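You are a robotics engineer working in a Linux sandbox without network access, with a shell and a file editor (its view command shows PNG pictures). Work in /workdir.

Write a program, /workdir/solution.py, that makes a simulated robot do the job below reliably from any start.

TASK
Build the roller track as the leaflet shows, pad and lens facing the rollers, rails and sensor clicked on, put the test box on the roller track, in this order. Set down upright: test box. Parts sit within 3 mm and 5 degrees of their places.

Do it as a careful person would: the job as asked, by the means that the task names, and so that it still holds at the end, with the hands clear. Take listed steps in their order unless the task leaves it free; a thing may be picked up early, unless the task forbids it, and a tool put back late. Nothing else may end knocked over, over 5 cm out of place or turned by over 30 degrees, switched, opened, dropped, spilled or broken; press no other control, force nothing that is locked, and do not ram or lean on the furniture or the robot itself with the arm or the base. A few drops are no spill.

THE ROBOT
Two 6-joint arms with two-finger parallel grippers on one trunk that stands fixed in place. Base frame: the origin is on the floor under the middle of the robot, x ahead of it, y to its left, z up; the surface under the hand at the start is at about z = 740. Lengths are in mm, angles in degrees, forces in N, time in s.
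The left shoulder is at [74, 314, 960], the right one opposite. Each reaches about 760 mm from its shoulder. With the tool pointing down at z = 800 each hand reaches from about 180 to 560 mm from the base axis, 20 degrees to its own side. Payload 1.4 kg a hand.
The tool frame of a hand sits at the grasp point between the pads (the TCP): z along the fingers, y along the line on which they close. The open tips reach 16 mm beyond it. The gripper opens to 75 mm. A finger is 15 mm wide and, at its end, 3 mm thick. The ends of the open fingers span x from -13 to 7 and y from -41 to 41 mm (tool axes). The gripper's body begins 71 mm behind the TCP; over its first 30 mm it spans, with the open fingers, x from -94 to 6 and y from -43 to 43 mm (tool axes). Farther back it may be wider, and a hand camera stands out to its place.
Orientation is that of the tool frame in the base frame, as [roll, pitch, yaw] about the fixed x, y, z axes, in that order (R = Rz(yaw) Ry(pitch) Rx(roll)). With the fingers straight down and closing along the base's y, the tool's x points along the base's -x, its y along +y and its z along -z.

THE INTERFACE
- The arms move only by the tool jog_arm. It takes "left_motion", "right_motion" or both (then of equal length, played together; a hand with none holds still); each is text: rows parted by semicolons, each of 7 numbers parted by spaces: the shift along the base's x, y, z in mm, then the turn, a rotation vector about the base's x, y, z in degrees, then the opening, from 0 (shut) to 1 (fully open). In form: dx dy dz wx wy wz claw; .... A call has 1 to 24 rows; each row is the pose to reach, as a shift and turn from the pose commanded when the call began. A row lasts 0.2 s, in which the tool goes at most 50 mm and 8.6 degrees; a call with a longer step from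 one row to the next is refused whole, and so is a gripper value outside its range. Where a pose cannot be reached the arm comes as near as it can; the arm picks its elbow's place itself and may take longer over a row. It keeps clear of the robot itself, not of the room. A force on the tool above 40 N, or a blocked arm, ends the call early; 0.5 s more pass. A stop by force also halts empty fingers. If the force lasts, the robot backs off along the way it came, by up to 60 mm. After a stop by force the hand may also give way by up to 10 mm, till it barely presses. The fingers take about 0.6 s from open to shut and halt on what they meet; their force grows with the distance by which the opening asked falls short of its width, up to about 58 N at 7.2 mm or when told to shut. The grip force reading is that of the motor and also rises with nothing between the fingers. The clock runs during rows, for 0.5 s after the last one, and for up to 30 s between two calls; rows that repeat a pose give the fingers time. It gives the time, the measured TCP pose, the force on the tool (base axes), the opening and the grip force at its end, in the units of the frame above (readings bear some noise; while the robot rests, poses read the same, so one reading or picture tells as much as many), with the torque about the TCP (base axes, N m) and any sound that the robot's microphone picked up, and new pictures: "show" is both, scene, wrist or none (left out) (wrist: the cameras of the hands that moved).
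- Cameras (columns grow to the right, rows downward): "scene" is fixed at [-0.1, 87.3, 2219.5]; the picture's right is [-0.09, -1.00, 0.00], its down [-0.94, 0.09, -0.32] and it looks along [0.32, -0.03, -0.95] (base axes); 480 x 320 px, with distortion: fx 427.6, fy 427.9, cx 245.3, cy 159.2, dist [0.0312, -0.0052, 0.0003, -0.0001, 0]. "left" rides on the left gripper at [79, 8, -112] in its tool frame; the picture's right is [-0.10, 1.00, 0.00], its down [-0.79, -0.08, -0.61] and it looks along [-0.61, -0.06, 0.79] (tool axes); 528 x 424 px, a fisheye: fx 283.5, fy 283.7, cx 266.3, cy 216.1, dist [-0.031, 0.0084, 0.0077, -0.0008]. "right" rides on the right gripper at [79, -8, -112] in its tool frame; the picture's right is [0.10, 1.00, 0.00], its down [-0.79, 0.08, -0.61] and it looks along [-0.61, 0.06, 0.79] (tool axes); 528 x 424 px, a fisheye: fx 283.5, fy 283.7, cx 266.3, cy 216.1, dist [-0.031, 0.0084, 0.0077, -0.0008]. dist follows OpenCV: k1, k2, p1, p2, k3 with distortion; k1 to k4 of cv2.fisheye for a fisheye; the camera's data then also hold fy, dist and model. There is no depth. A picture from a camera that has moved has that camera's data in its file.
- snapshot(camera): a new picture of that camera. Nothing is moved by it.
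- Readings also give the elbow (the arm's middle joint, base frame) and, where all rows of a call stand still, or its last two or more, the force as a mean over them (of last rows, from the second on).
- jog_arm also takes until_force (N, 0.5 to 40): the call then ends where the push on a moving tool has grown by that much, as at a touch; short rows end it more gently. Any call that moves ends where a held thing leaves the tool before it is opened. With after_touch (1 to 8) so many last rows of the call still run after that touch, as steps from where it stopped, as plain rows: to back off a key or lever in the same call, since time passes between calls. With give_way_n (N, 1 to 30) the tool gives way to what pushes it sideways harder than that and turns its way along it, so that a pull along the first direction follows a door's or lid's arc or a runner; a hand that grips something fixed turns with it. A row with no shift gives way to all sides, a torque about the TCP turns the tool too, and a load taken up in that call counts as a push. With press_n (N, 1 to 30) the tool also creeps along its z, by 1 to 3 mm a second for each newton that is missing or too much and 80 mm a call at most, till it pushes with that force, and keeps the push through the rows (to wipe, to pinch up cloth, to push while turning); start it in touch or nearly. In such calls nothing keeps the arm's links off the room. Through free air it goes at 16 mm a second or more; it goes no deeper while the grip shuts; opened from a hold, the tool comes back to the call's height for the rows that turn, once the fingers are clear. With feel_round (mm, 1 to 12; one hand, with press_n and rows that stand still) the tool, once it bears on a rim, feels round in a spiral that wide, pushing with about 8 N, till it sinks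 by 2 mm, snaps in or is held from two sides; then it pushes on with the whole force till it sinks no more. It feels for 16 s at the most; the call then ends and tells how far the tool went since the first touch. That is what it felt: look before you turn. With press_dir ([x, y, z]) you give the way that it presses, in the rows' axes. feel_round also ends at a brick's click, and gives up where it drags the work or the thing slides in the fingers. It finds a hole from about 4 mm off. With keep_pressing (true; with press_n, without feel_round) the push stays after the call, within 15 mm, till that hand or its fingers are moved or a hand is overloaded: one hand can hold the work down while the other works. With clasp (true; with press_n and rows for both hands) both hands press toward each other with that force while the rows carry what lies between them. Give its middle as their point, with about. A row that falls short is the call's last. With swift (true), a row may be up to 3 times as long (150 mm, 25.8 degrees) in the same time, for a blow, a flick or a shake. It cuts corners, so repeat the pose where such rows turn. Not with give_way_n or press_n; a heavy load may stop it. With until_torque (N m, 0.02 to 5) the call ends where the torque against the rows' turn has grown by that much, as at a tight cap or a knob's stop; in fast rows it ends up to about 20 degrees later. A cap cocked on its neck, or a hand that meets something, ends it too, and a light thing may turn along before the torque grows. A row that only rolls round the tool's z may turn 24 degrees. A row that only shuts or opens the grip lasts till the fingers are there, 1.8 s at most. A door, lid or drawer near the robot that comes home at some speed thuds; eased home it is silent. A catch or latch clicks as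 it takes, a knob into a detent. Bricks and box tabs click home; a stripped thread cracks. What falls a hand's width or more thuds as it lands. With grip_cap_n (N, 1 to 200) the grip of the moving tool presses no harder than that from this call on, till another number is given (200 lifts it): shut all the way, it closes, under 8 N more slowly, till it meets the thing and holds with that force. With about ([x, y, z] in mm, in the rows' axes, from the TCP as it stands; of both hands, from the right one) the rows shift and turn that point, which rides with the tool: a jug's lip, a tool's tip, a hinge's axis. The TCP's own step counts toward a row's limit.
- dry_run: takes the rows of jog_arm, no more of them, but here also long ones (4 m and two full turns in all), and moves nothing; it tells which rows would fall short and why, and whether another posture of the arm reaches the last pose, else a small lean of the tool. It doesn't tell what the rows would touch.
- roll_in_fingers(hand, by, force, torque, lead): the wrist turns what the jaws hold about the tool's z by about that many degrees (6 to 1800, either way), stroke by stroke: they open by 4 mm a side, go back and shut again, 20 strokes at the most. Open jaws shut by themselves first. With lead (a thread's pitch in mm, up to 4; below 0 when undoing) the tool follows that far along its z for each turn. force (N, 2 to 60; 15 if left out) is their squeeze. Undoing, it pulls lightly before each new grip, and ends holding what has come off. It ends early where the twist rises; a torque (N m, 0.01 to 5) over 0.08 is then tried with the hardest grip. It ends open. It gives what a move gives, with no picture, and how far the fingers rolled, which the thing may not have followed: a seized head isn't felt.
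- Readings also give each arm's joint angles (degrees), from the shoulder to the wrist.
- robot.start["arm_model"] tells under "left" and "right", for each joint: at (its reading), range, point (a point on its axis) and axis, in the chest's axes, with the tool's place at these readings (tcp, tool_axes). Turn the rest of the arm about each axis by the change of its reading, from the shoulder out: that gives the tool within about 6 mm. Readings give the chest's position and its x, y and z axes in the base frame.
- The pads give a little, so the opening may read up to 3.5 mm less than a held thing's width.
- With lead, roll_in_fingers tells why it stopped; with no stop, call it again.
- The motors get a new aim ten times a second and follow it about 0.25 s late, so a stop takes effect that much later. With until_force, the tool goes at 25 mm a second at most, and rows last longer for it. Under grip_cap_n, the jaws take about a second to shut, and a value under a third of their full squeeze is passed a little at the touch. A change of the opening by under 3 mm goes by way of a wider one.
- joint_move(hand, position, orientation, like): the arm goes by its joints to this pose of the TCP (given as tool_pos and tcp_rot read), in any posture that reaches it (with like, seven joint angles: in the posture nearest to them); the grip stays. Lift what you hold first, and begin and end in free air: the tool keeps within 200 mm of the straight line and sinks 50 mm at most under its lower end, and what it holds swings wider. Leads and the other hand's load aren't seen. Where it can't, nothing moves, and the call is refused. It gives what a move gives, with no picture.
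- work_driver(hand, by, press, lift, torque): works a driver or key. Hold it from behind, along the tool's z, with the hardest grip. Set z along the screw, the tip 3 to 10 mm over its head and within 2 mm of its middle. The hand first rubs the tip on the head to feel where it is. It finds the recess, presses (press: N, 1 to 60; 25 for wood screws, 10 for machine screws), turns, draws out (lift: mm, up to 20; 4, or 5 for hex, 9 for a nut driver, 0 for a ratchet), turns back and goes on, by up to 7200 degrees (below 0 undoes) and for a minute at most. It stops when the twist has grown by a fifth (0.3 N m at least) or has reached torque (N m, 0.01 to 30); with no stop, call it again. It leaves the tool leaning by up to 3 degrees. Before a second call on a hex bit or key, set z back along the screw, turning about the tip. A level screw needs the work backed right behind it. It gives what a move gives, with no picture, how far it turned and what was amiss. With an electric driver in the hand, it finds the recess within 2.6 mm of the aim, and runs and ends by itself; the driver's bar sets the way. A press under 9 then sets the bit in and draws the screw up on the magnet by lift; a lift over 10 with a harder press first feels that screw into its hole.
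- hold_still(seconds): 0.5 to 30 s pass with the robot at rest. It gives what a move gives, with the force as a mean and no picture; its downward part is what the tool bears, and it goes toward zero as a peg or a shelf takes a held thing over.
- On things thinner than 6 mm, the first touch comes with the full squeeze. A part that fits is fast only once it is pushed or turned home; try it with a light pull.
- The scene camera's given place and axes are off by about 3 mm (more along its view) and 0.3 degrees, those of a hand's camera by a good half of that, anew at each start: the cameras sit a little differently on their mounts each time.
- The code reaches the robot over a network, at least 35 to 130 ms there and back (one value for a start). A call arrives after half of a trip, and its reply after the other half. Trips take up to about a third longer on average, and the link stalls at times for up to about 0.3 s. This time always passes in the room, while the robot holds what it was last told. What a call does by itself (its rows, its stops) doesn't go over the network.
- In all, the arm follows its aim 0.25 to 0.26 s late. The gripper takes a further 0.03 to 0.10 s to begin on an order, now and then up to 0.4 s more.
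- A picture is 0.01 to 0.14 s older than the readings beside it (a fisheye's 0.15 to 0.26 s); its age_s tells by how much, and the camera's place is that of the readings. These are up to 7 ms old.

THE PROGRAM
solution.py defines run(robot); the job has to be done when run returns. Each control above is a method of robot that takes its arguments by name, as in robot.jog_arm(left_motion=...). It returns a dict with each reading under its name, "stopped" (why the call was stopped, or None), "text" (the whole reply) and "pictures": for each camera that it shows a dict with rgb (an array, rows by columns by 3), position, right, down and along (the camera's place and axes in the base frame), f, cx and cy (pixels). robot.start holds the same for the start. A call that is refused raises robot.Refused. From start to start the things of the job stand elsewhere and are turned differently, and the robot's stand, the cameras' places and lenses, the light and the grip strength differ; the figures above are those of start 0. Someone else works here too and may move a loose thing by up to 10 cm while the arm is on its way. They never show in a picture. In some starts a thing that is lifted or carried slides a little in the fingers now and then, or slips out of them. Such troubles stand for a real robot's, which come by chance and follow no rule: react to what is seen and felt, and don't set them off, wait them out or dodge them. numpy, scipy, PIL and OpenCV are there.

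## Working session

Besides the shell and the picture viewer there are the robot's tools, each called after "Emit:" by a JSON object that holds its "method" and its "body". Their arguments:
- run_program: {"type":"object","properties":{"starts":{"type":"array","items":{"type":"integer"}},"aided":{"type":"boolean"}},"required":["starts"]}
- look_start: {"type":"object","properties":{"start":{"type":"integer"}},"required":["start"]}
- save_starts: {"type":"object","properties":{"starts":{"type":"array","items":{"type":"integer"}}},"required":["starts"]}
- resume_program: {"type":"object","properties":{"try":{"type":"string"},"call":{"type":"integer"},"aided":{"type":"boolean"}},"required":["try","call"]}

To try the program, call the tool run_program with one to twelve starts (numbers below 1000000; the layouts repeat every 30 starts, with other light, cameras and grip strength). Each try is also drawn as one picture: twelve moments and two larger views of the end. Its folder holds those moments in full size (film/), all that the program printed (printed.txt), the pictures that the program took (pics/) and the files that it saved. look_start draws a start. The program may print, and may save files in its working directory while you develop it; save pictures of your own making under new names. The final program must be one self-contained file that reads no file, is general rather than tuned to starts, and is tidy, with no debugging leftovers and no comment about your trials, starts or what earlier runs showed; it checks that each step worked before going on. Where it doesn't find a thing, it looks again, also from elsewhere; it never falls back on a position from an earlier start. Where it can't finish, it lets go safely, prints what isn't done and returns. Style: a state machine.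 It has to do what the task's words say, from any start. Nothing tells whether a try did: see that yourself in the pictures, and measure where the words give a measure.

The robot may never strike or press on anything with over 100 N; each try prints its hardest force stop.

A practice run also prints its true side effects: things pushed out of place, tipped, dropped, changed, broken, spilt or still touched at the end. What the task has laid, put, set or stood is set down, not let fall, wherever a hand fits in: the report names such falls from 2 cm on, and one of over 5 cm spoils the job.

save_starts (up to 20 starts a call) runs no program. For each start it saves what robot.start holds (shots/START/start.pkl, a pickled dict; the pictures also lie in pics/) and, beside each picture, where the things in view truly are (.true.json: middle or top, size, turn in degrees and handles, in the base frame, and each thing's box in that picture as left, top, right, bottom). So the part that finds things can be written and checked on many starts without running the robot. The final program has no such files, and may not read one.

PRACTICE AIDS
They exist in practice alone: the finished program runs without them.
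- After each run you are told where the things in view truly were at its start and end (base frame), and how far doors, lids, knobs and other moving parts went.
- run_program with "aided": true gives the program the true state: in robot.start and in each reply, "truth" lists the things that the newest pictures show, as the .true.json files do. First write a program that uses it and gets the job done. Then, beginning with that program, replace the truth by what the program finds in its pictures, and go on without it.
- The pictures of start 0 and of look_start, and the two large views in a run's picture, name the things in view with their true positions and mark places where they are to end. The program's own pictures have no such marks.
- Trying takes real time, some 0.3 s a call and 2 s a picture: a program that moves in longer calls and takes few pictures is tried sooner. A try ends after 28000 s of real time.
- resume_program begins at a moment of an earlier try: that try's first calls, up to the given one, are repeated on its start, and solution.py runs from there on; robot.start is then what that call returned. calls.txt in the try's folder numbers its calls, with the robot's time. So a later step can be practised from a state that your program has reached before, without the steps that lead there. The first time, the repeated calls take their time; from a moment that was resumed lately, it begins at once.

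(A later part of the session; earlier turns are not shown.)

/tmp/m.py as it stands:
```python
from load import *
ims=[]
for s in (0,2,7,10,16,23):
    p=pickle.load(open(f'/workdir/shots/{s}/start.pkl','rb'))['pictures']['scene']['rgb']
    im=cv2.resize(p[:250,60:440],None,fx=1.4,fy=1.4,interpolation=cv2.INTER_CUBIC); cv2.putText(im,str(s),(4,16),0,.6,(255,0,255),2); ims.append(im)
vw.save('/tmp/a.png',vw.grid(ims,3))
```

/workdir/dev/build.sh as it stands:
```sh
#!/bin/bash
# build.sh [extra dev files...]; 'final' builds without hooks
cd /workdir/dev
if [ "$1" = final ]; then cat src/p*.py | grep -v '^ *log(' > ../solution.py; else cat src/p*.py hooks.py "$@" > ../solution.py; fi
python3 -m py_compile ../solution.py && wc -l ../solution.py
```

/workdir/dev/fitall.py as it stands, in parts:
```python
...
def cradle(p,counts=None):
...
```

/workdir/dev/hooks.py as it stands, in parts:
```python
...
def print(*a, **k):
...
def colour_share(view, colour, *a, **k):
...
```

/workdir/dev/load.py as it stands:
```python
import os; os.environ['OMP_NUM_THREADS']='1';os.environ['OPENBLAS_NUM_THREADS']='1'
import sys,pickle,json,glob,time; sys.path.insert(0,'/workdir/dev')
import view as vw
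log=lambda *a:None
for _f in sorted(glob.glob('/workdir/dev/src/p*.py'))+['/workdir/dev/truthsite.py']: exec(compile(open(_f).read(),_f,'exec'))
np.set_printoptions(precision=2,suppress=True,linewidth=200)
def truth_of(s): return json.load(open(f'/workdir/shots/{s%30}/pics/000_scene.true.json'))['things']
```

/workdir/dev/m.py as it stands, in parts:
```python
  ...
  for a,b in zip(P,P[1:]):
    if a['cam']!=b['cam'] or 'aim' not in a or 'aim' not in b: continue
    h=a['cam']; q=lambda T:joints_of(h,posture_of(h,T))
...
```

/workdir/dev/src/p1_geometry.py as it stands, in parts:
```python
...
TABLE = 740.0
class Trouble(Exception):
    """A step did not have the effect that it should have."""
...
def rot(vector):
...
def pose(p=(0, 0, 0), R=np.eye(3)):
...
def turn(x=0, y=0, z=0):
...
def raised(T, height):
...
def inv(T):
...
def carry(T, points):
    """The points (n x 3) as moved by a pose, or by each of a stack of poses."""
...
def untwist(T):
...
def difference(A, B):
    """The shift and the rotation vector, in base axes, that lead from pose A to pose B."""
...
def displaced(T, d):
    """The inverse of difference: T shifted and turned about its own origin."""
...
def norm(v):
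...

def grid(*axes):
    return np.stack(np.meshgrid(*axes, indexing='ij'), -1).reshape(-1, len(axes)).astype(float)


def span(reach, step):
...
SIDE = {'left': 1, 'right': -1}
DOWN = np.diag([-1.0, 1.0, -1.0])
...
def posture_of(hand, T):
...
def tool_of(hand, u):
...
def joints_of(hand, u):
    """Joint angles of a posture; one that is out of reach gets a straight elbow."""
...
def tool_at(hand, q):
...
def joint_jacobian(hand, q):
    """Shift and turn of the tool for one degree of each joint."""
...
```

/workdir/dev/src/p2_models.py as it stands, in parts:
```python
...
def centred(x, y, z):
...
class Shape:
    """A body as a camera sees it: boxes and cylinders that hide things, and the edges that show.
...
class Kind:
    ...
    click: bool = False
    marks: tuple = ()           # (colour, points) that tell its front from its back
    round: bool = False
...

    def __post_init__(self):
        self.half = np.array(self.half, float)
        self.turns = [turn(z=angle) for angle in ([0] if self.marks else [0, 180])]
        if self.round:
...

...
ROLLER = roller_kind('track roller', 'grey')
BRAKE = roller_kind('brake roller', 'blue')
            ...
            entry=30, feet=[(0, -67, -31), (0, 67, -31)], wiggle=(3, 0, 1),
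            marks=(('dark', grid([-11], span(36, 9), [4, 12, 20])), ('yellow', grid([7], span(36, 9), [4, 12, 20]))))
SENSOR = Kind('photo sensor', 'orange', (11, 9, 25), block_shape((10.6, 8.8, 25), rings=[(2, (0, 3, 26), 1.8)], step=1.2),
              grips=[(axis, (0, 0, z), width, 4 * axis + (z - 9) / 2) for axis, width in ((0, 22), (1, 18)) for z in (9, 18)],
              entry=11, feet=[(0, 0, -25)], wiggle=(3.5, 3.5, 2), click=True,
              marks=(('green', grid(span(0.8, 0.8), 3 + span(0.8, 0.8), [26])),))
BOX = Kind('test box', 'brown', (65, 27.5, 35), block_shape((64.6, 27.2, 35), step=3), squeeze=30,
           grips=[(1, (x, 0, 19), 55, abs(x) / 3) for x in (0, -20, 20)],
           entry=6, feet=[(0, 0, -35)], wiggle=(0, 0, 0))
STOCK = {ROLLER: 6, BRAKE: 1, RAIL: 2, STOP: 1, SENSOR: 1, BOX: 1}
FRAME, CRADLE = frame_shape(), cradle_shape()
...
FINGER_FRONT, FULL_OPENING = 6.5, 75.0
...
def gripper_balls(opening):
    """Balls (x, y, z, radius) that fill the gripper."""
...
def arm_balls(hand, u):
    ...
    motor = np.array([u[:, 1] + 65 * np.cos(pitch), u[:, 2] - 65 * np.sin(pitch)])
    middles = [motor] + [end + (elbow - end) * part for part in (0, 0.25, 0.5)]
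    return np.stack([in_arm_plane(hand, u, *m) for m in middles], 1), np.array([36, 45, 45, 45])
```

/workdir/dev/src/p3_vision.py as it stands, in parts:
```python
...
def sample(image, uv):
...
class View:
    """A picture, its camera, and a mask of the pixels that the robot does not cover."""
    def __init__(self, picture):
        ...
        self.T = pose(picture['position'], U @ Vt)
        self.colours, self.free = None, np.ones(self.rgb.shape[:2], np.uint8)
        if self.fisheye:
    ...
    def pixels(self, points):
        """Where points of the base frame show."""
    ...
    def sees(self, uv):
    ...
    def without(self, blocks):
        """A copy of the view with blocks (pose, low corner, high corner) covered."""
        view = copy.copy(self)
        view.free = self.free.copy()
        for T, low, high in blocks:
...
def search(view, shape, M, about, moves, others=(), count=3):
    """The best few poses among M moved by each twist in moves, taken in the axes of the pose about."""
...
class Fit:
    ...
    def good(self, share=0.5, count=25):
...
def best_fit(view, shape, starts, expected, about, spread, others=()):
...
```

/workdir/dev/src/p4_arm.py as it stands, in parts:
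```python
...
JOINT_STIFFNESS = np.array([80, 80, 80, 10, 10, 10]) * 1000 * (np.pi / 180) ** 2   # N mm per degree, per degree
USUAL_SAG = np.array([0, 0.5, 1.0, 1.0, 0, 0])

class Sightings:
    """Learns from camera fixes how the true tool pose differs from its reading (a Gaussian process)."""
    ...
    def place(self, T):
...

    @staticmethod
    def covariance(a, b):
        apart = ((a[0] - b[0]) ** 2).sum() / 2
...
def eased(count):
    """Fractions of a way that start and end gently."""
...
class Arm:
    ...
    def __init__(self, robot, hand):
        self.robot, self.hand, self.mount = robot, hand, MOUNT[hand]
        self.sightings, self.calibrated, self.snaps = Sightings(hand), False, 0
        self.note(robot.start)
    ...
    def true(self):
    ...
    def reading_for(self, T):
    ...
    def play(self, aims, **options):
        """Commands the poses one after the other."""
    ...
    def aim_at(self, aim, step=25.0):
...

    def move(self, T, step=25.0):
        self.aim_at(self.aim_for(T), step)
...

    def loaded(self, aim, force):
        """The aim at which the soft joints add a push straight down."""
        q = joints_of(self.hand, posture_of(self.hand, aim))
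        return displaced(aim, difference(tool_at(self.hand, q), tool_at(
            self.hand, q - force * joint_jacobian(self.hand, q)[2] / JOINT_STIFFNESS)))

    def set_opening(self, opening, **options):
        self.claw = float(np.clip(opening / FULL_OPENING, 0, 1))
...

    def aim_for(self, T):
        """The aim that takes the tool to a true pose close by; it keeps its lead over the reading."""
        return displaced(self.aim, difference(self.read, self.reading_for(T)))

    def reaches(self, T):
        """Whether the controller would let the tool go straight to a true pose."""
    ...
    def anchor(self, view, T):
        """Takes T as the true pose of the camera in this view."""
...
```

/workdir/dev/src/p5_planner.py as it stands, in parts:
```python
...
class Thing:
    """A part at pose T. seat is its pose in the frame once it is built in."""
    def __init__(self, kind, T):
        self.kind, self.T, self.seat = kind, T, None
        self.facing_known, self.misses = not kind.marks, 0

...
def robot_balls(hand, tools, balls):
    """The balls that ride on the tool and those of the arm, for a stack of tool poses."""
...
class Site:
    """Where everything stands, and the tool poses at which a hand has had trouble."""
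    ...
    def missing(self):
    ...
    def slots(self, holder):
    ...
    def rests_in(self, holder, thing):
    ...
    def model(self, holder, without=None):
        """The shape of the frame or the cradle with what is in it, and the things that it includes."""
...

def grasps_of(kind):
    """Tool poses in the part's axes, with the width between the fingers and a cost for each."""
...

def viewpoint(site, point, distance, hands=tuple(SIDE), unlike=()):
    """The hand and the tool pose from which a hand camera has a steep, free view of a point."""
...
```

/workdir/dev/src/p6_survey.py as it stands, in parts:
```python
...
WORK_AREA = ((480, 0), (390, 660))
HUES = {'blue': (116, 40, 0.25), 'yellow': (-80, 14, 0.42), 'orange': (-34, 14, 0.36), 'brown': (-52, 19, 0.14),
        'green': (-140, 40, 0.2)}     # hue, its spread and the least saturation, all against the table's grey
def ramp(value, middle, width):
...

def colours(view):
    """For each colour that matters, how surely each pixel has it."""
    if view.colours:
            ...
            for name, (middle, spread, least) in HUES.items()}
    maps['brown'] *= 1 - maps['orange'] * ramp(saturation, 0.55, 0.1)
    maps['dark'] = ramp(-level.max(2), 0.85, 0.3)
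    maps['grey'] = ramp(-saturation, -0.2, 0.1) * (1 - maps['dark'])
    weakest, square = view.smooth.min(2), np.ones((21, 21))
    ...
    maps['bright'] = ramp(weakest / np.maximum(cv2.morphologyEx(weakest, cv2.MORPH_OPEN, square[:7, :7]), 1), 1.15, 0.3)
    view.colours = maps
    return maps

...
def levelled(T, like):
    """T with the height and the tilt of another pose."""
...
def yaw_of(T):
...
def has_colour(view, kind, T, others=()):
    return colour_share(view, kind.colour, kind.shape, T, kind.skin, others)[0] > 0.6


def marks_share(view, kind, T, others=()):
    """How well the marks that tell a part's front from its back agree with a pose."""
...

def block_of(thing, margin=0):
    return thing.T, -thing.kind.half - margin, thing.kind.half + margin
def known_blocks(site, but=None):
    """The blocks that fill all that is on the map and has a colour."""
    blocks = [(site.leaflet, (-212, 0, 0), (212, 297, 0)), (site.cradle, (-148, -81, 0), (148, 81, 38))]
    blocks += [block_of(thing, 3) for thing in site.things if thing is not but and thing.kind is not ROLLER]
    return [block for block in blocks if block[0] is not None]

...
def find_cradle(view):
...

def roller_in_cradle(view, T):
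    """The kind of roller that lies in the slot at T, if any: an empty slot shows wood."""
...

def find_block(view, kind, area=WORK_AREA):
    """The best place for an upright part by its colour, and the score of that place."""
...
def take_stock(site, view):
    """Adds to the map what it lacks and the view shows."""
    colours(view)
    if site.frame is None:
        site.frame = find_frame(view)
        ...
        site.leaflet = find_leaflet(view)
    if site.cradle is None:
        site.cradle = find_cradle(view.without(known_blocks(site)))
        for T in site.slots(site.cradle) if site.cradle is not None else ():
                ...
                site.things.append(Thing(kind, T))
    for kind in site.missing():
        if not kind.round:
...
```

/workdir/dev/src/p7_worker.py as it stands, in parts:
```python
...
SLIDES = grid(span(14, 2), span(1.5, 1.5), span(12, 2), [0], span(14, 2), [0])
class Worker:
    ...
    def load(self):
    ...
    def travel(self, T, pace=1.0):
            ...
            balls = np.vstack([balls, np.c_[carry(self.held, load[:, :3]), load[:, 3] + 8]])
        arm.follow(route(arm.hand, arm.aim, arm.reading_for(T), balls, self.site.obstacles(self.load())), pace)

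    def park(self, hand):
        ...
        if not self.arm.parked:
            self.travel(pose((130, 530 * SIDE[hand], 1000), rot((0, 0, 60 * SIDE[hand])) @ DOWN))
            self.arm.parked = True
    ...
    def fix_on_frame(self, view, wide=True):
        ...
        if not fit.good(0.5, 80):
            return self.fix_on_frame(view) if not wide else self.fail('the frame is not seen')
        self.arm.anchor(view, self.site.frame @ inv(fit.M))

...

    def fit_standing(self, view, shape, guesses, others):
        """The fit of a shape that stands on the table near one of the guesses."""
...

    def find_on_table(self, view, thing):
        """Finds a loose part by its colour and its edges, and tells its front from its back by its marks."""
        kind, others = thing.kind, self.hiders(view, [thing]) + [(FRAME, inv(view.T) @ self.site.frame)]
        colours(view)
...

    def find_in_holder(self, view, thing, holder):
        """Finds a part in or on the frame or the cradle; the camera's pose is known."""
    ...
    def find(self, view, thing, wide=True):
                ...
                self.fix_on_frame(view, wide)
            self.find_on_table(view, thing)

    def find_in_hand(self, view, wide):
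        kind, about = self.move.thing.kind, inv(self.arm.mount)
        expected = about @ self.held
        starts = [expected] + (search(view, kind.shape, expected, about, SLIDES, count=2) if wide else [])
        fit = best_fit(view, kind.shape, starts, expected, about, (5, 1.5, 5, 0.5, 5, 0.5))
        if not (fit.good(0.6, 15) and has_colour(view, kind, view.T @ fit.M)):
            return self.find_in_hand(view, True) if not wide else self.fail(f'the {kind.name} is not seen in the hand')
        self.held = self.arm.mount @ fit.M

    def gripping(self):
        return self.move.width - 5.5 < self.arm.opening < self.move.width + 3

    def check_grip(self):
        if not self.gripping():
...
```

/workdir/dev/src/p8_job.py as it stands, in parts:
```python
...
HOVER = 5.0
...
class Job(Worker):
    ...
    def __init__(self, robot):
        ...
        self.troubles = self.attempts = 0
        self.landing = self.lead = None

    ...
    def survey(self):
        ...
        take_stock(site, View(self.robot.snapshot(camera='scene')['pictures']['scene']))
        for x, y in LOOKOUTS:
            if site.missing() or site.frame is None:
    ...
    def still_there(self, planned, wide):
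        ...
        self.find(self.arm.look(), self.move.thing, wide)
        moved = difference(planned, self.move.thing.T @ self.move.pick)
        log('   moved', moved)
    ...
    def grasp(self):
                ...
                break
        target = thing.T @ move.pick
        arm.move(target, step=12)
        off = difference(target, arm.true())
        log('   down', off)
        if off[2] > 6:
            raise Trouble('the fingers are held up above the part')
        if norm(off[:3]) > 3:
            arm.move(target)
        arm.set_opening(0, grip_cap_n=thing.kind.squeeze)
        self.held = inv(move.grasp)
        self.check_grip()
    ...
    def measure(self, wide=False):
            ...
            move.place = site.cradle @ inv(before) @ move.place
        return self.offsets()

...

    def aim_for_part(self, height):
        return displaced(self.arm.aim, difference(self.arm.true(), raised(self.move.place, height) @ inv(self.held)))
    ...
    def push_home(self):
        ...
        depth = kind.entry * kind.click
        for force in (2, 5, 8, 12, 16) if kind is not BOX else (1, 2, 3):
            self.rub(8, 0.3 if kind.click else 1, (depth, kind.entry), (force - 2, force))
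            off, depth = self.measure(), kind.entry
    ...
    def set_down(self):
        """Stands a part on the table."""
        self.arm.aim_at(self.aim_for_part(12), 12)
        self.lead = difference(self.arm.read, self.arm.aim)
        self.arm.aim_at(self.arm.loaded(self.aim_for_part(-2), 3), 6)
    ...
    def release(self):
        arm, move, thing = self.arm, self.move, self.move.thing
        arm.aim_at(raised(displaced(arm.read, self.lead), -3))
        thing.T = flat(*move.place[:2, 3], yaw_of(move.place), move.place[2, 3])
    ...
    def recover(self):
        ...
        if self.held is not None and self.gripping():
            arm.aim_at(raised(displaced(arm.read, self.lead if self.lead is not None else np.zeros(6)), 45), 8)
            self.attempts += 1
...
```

View /tmp/a.png

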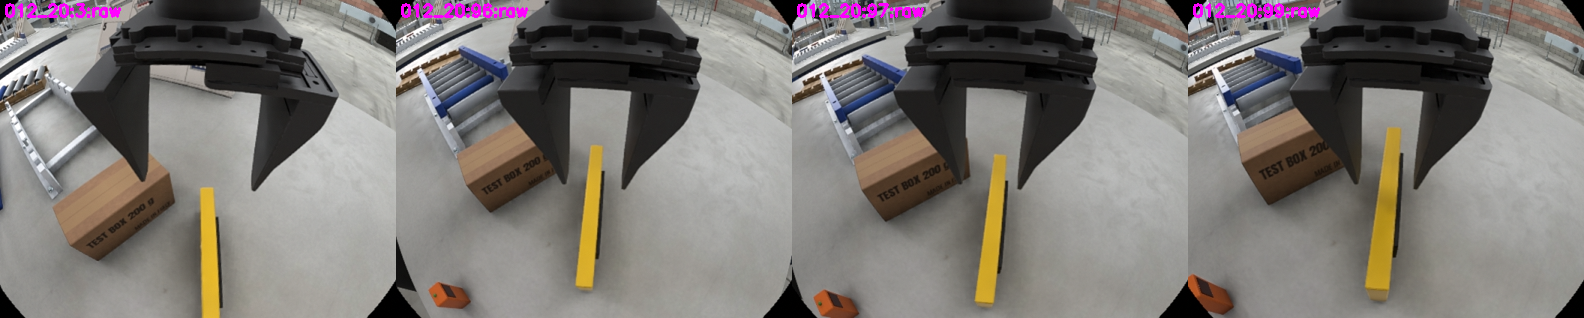

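```bash
cd /workdir/dev; sed -i "s/ or 'aim' not in a or 'aim' not in b: continue/ or not a.get('state') or not b.get('state'): continue/" m.py; python3 m.py
```

```text
(no output)
```

View /tmp/a.png

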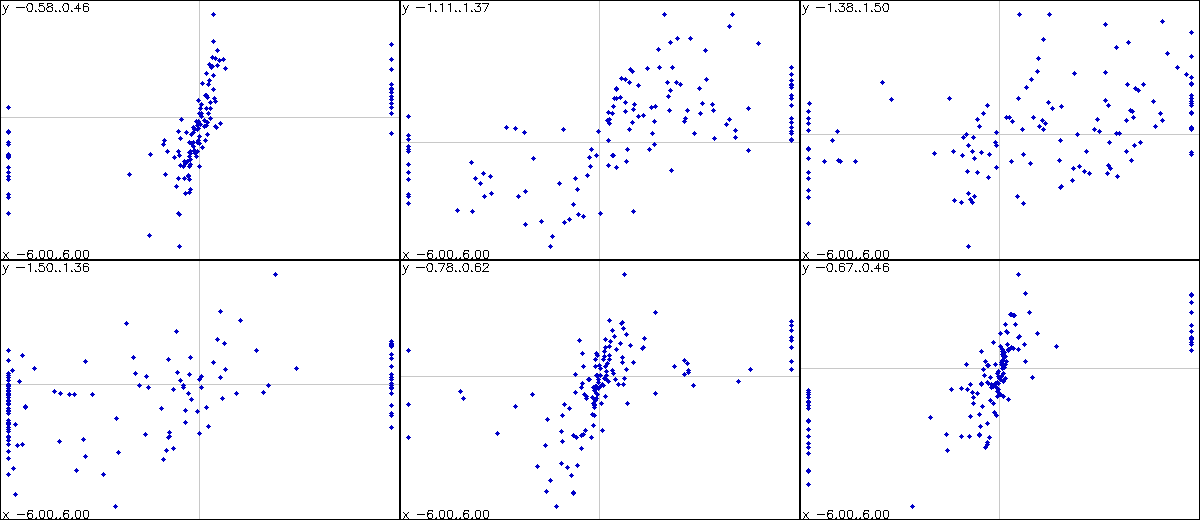

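```bash
cd /workdir/dev; cat > ed.py <<'E'
def edit(p,*pairs):
    p='/workdir/dev/'+p if p.endswith('.py') else __import__('glob').glob(f'/workdir/dev/src/{p}_*.py')[0]
    s=open(p).read()
    for pair in pairs:
        if len(pair)==2:
            a,b=pair; assert s.count(a)>=1,(p,a); s=s.replace(a,b)
        else:
            a,z,b=pair; i=s.index(a); j=s.index(z,i+1) if z else len(s); s=s[:i]+b+s[j:]
    open(p,'w').write(s)
E
python3 - <<'E'
from ed import edit
edit('p4',
("USUAL_SAG = np.array([0, 0.5, 1.0, 1.0, 0, 0])","JOINT_FRICTION = np.array([0.17, 0.38, 0.22, 0.25, 0.22, 0.2])     # by so much a joint stops short of its aim\nUSUAL_BEND = np.array([0, 0.5, 1.0, 1.0, 0, 0])                    # by so much it truly lies beyond its reading"),
("USUAL_SAG","USUAL_BEND"),
("self.sightings, self.calibrated, self.snaps = Sightings(hand), False, 0","self.sightings, self.calibrated, self.snaps, self.sag = Sightings(hand), False, 0, np.zeros(6)"),
("    def move(self, T","    def loaded",'''    def joints(self, T):
        return joints_of(self.hand, posture_of(self.hand, T))

    def aim_for(self, T, friction=1.0):
        """The aim at which the tool comes to rest at a true pose."""
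        goal = self.joints(self.reading_for(T))
        return tool_at(self.hand, goal + self.sag + friction * JOINT_FRICTION * np.tanh((goal - self.joints(self.read)) / 0.3))

    def move(self, T, step=25.0):
        """A straight move through free air to a true pose; what is left over teaches how the arm sags."""
        self.aim_at(self.aim_for(T), step)
        self.sag += 0.2 * np.clip(self.joints(self.reading_for(T)) - self.joints(self.read), -1, 1)

    def follow(self, way, pace=1.0):
        """Plays way(fractions), a path of aims, in as few rows as the pace allows."""
        for count in range(2, 200):
            aims = np.concatenate([self.aim[None], way(eased(count))])
            steps = difference(aims[:-1], aims[1:])
            if norm(steps[:, :3]).max() < 48 * pace and norm(steps[:, 3:]).max() < 8.4 * pace:
                break
        self.play(aims[1:])

'''),
("        q = joints_of(self.hand, posture_of(self.hand, aim))\n","    def set_opening",'''        q = self.joints(aim)
        return tool_at(self.hand, q - force * joint_jacobian(self.hand, q)[2] / JOINT_STIFFNESS)

'''),
('''    def aim_for(self, T):
        """The aim that takes''',"    def reaches",""))
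edit('p2',
("    middles = [motor] + [end + (elbow - end) * part for part in (0, 0.25, 0.5)]","    middles = [motor] + [end + (elbow - end) * part for part in (0, 0.25, 0.5, 0.75, 1)]"),
("np.array([36, 45, 45, 45])","np.array([36, 45, 45, 45, 45, 45])"),
("marks=(('dark', grid([-11], span(36, 9), [4, 12, 20])), ('yellow', grid([7], span(36, 9), [4, 12, 20]))))","mark=('dark', grid([-9.5], span(36, 9), [8, 14, 20])))"),
("marks=(('green', grid(span(0.8, 0.8), 3 + span(0.8, 0.8), [26])),))","mark=('green', grid(span(0.7, 0.7), 3 + span(0.7, 0.7), [26])))"),
("    marks: tuple = ()           # (colour, points) that tell its front from its back","    mark: tuple = None          # the colour and the points of what tells its front from its back"),
("[0] if self.marks else","[0] if self.mark else"))
edit('p5',("not kind.marks","not kind.mark"))
edit('p6',
("'orange': (-34, 14, 0.36)","'orange': (-33, 19, 0.4)"),("    maps['brown'] *= 1 - maps['orange'] * ramp(saturation, 0.55, 0.1)\n",""),
("ramp(-level.max(2), 0.85, 0.3)","ramp(-level.max(2), 0.8, 0.3)"),
("ramp(-saturation, -0.2, 0.1) * (1 - maps['dark'])","ramp(-saturation, -0.25, 0.1)"),
("def marks_share","def block_of",'''def mark_rating(view, kind, T, others=()):
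    """From -0.5 to 0.5: how well the mark that tells a part's front from its back agrees with a pose."""
    colour, points = kind.mark
    share, count = colour_share(view, colour, Shape([centred(*kind.half)]), T, points, others)
    return (share - 0.5) * min(2 * count / len(points), 1)


'''),
("def roller_in_cradle","def find_block",'''def count_rollers(site, view):
    """Maps the rollers in the cradle anew; an empty slot shows wood."""
    site.things = [thing for thing in site.things if not site.rests_in(site.cradle, thing)]
    for T in site.slots(site.cradle):
        uv = view.pixels(carry(T, grid([-5, 0, 5], span(45, 5), [11])))
        blue, brown = (sample(colours(view)[colour], uv[None]).mean() for colour in ('blue', 'brown'))
        kind = BRAKE if blue > 0.5 else ROLLER if brown < 0.4 else None
        if kind in site.missing() and view.sees(uv).mean() > 0.8:
            site.things.append(Thing(kind, T))


'''),
("    if site.cradle is None:\n","    for kind in site.missing()",'''    if site.cradle is None or any(kind.round for kind in site.missing()):
        T = find_cradle(view.without(known_blocks(site, site.cradle)))
        if T is not None and view.sees(view.pixels(np.array(site.slots(T))[:, :3, 3])).all():
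            site.things = [thing for thing in site.things if not site.rests_in(site.cradle, thing)]
            site.cradle = T
            count_rollers(site, view)
'''),
('''    """Maps the rollers in the cradle anew; an empty slot shows wood."""
    site.things = [thing for thing in site.things if not site.rests_in(site.cradle, thing)]
''','''    """Maps the rollers in the cradle; an empty slot shows wood."""
'''),
("    blocks += [block_of(thing, 3) for thing in site.things if thing is not but and thing.kind is not ROLLER]\n    return [block for block in blocks if block[0] is not None]",
 "    blocks += [block_of(thing, 3) for thing in site.things if thing is not but and thing.kind is not ROLLER]\n    return [block for block in blocks if block[0] is not None and block[0] is not but]"))
edit('p2',("STOP: 1, SENSOR: 1, BOX: 1}","STOP: 1, BOX: 1, SENSOR: 1}"))
edit('p5',("def viewpoint(",'''def parking(hand, eye):
    """A pose beside the robot in which the arm hides the least of the table from a camera at eye."""
    side, table = SIDE[hand], grid(range(200, 700, 40), span(560, 40), [TABLE + 30])
    tools = tool_of(hand, grid(side * np.arange(75, 136, 15), [280], [206], [0], [0], [0]))
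    middles, radii = robot_balls(hand, tools, gripper_balls(FULL_OPENING)[-12:])
    rays = (table - eye) / norm(table - eye)[:, None]
    hidden = (norm(np.cross((middles - eye)[:, :, None], rays)) < radii[:, None] + 15).any(1).sum(1)
    return tools[np.argmin(hidden + 2 * np.arange(len(tools)))]


def viewpoint('''))
edit('p7',
("arm.reading_for(T), balls","arm.aim_for(T), balls"),
("            self.travel(pose((130, 530 * SIDE[hand], 1000), rot((0, 0, 60 * SIDE[hand])) @ DOWN))","            self.travel(parking(hand, np.array(self.robot.start['pictures']['scene']['position'])))"),
("    def find_on_table","    def find_in_holder",'''    def find_on_table(self, view, thing, wide):
        """Finds a loose part by its edges, and with wide also by its colour all around."""
        kind, others = thing.kind, self.hiders(view, [thing]) + [(FRAME, inv(view.T) @ self.site.frame)]
        guesses = [thing.T]
        if wide:
            T, score = find_block(view.without(known_blocks(self.site, thing)), kind, (thing.T[:2, 3], (120, 120)))
            log('   colour', round(score, 2), difference(thing.T, T)[:2], round(yaw_of(T) - yaw_of(thing.T)))
            guesses += [T @ turn(z=angle) for angle in ((0, 22.5, 45, 67.5) if kind is SENSOR else (0,))]
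        fit = self.fit_standing(view, kind.shape, guesses, others)
        if kind.mark and wide:
            fit = self.tell_front(view, thing, levelled(view.T @ fit.M, thing.T), others)
        T = levelled(view.T @ fit.M, thing.T)
        if not (fit.good(0.55, 20) and has_colour(view, kind, view.T @ fit.M, others) and (wide or close(T, thing.T, 7, 4))):
            if wide:
                raise Trouble(f'the {kind.name} is not where it was')
            return self.find_on_table(view, thing, True)
        self.arm.anchor(view, T @ inv(fit.M))
        thing.T = max((T @ flip for flip in kind.turns), key=lambda option: option[:3, 0] @ thing.T[:3, 0])

    def tell_front(self, view, thing, T, others):
        """Of the fits that differ by whole sides of the part, the one that agrees with its mark."""
        kind = thing.kind
        poses = [T @ turn(z=angle) for angle in range(0, 360, 90 if kind is SENSOR else 180)]
        fits = [self.fit_standing(view, kind.shape, [T], others) for T in poses]
        ratings = [fit.share + mark_rating(view, kind, view.T @ fit.M, others)
                   + 0.3 * (thing.facing_known and close(T, thing.T, 20, 20)) for T, fit in zip(poses, fits)]
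        log('   facing', np.array2string(np.array(ratings), precision=2))
        thing.facing_known = np.diff(sorted(ratings))[-1] > 0.25
        return fits[np.argmax(ratings)]

'''),
("            self.find_on_table(view, thing)\n","            self.find_on_table(view, thing, wide)\n"),
("    def find_in_hand","    def gripping",'''    def find_in_hand(self, view, wide):
        """Brings held up to date. Without wide, a part that is too hidden is taken to sit as before."""
        kind, about = self.move.thing.kind, inv(self.arm.mount)
        expected = about @ self.held
        others = [(self.site.model(self.site.frame, self.move.thing)[0], inv(view.T) @ self.site.frame)]
        starts = [expected] + search(view, kind.shape, expected, about, SLIDES, others, 2 if wide else 1)
        fit = best_fit(view, kind.shape, starts, expected, about, (5, 1.5, 5, 0.5, 5, 0.5), others)
        if fit.good(0.5, 15) and has_colour(view, kind, view.T @ fit.M, others):
            self.held = self.arm.mount @ fit.M
        elif wide:
            raise Trouble(f'the {kind.name} is not seen in the hand')

'''),
("            return self.fix_on_frame(view) if not wide else self.fail('the frame is not seen')\n","            if wide:\n                raise Trouble('the frame is not seen')\n            return self.fix_on_frame(view)\n"),
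("    @staticmethod\n    def fail","    def fit_standing",""))
edit('p6',("kind.skin, others)[0] > 0.6","kind.skin, others)[0] > 0.55"))
edit('p3',("        view = copy.copy(self)\n","        view = copy.copy(self)\n"))
edit('p1',("def grid(",'''def close(A, B, distance, angle):
    d = difference(A, B)
    return norm(d[:3]) < distance and norm(d[3:]) < angle


def grid('''))
edit('p8',
("        self.landing = self.lead = None","        self.landing = None"),
("        moved = difference(planned","    def grasp",'''        return self.move.thing.facing_known and close(planned, self.move.thing.T @ self.move.pick, 14, 6)

'''),
("        target = thing.T @ move.pick\n","        arm.set_opening(0",'''        target = thing.T @ move.pick
        for attempt in range(4):
            arm.move(target, step=12)
            off = untwist(inv(target) @ arm.true())
            log('   down', off)
            if norm(off[:3]) < 3 + attempt:
                break
        else:
            raise Trouble('the fingers are held up above the part')
'''),
("    def aim_for_part","    def rub",'''    def tool_for(self, height):
        """The pose of the tool that has the held part at a height over its place."""
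        return raised(self.move.place, height) @ inv(self.held)

    def align(self):
        arm, move, kind = self.arm, self.move, self.move.thing.kind
        if move.seat is None and not kind.round:
            return self.set_down
        for _ in range(4):
            arm.move(self.tool_for(kind.entry + HOVER), 12)
            off = self.measure() - (0, 0, kind.entry + HOVER)
            if np.abs(off[:, :2]).max() < 2.5 and np.abs(off[:, 2]).max() < 4.5:
                break
        self.landing, arm.snaps = arm.aim_for(self.tool_for(kind.entry), friction=0), 0
        return self.find_seat if kind.click else self.push_home

'''),
("for force in (2, 5, 8, 12, 16) if kind is not BOX else (1, 2, 3):","for force in (5, 8, 12, 16, 20) if kind is not BOX else (2, 3, 4):"),
("(force - 2, force))","(force - 4, force))"),
("        self.arm.aim_at(self.aim_for_part(12), 12)\n","        self.offsets()",'''        self.arm.move(self.tool_for(12), 12)
        self.arm.aim_at(self.arm.loaded(self.arm.aim_for(self.tool_for(-2)), 3), 6)
'''),
("        arm.aim_at(raised(displaced(arm.read, self.lead), -3))","        arm.aim_at(raised(arm.aim_for(arm.true()), -3))"),
("            arm.aim_at(raised(displaced(arm.read, self.lead if self.lead is not None else np.zeros(6)), 45), 8)","            arm.move(raised(arm.true(), 45), 8)"),
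("        for x, y in LOOKOUTS:","        for x, y in [site.cradle[:2, 3]] * (site.cradle is not None) + LOOKOUTS:"))
edit('p7',("        kind, others = thing.kind, self.hiders(view, [thing]) + [(FRAME","        kind, others = thing.kind, self.hiders(view, [thing]) + [(FRAME"))
edit('p3',("        view = copy.copy(self)\n","        view = copy.copy(self)\n"),("self.colours, self.free = None, np.ones(","self.colours, self.free = {}, np.ones("))
edit('p6',("    view.colours = maps\n","    view.colours.update(maps)\n"),("    colours(view)\n    if site.frame","    if site.frame"))
E
./build.sh; cat > m.py <<'E'
from load import *
for s in range(30):
    e=np.array(pickle.load(open(f'/workdir/shots/{s}/start.pkl','rb'))['pictures']['scene']['position']); print(*[round(posture_of(h,parking(h,e))[0]) for h in SIDE],end=' | ')
print(parking('left',e),joints_of('left',posture_of('left',parking('left',e))))
log=print
for f in sorted(glob.glob('/workdir/runs/012*/pics.pkl')):
    site=Site(); log=lambda *a:print(a[2],end=' '); take_stock(site,View(pickle.load(open(f,'rb'))[0]['pic'])); print([k.name for k in site.missing()])
E
python3 m.py
```

```text
1809 ../solution.py
75 -75 | 75 -75 | 75 -75 | 75 -75 | 135 -75 | 75 -75 | 75 -105 | 75 -75 | 75 -75 | 75 -75 | 75 -75 | 75 -75 | 135 -75 | 75 -75 | 75 -75 | 75 -75 | 75 -75 | 75 -75 | 90 -75 | 75 -75 | 75 -75 | 75 -75 | 75 -75 | 75 -75 | 75 -75 | 90 -75 | 75 -75 | 75 -75 | 75 -75 | 75 -75 | [[ -0.26  -0.97   0.   121.08]
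 [ -0.97   0.26   0.   527.96]
 [  0.     0.    -1.   999.7 ]
 [  0.     0.     0.     1.  ]] [-75.     1.8   98.3   79.91  90.     0.  ]
[]
[]
[]
[]
['track roller', 'track roller', 'track roller', 'track roller', 'track roller', 'track roller', 'brake roller']
[]
```

```bash
cd /workdir/dev; ls; cat build.sh; wc -l src/*
```

```text
aided.py
all.pkl
base0.py
build.sh
e1.py
e2.py
e3.py
e4.py
e5.py
e6.py
ed.py
fitall.py
fitframe.py
frame.pkl
hooks.py
kin.py
kin0.py
leaf.pkl
load.py
m.py
old_p7_job.py
pp.py
show.py
src
t1.py
t2.py
t3.py
t4.py
t5.py
t6.py
tplan.py
truthsite.py
tsurvey.py
view.py
vis.py
x1.py
#!/bin/bash
# build.sh [extra dev files...]; 'final' builds without hooks
cd /workdir/dev
if [ "$1" = final ]; then cat src/p*.py | grep -v '^ *log(' > ../solution.py; else cat src/p*.py hooks.py "$@" > ../solution.py; fi
python3 -m py_compile ../solution.py && wc -l ../solution.py
  177 src/p1_geometry.py
  271 src/p2_models.py
  182 src/p3_vision.py
  148 src/p4_arm.py
  335 src/p5_planner.py
  211 src/p6_survey.py
  158 src/p7_worker.py
  257 src/p8_job.py
 1739 total
```

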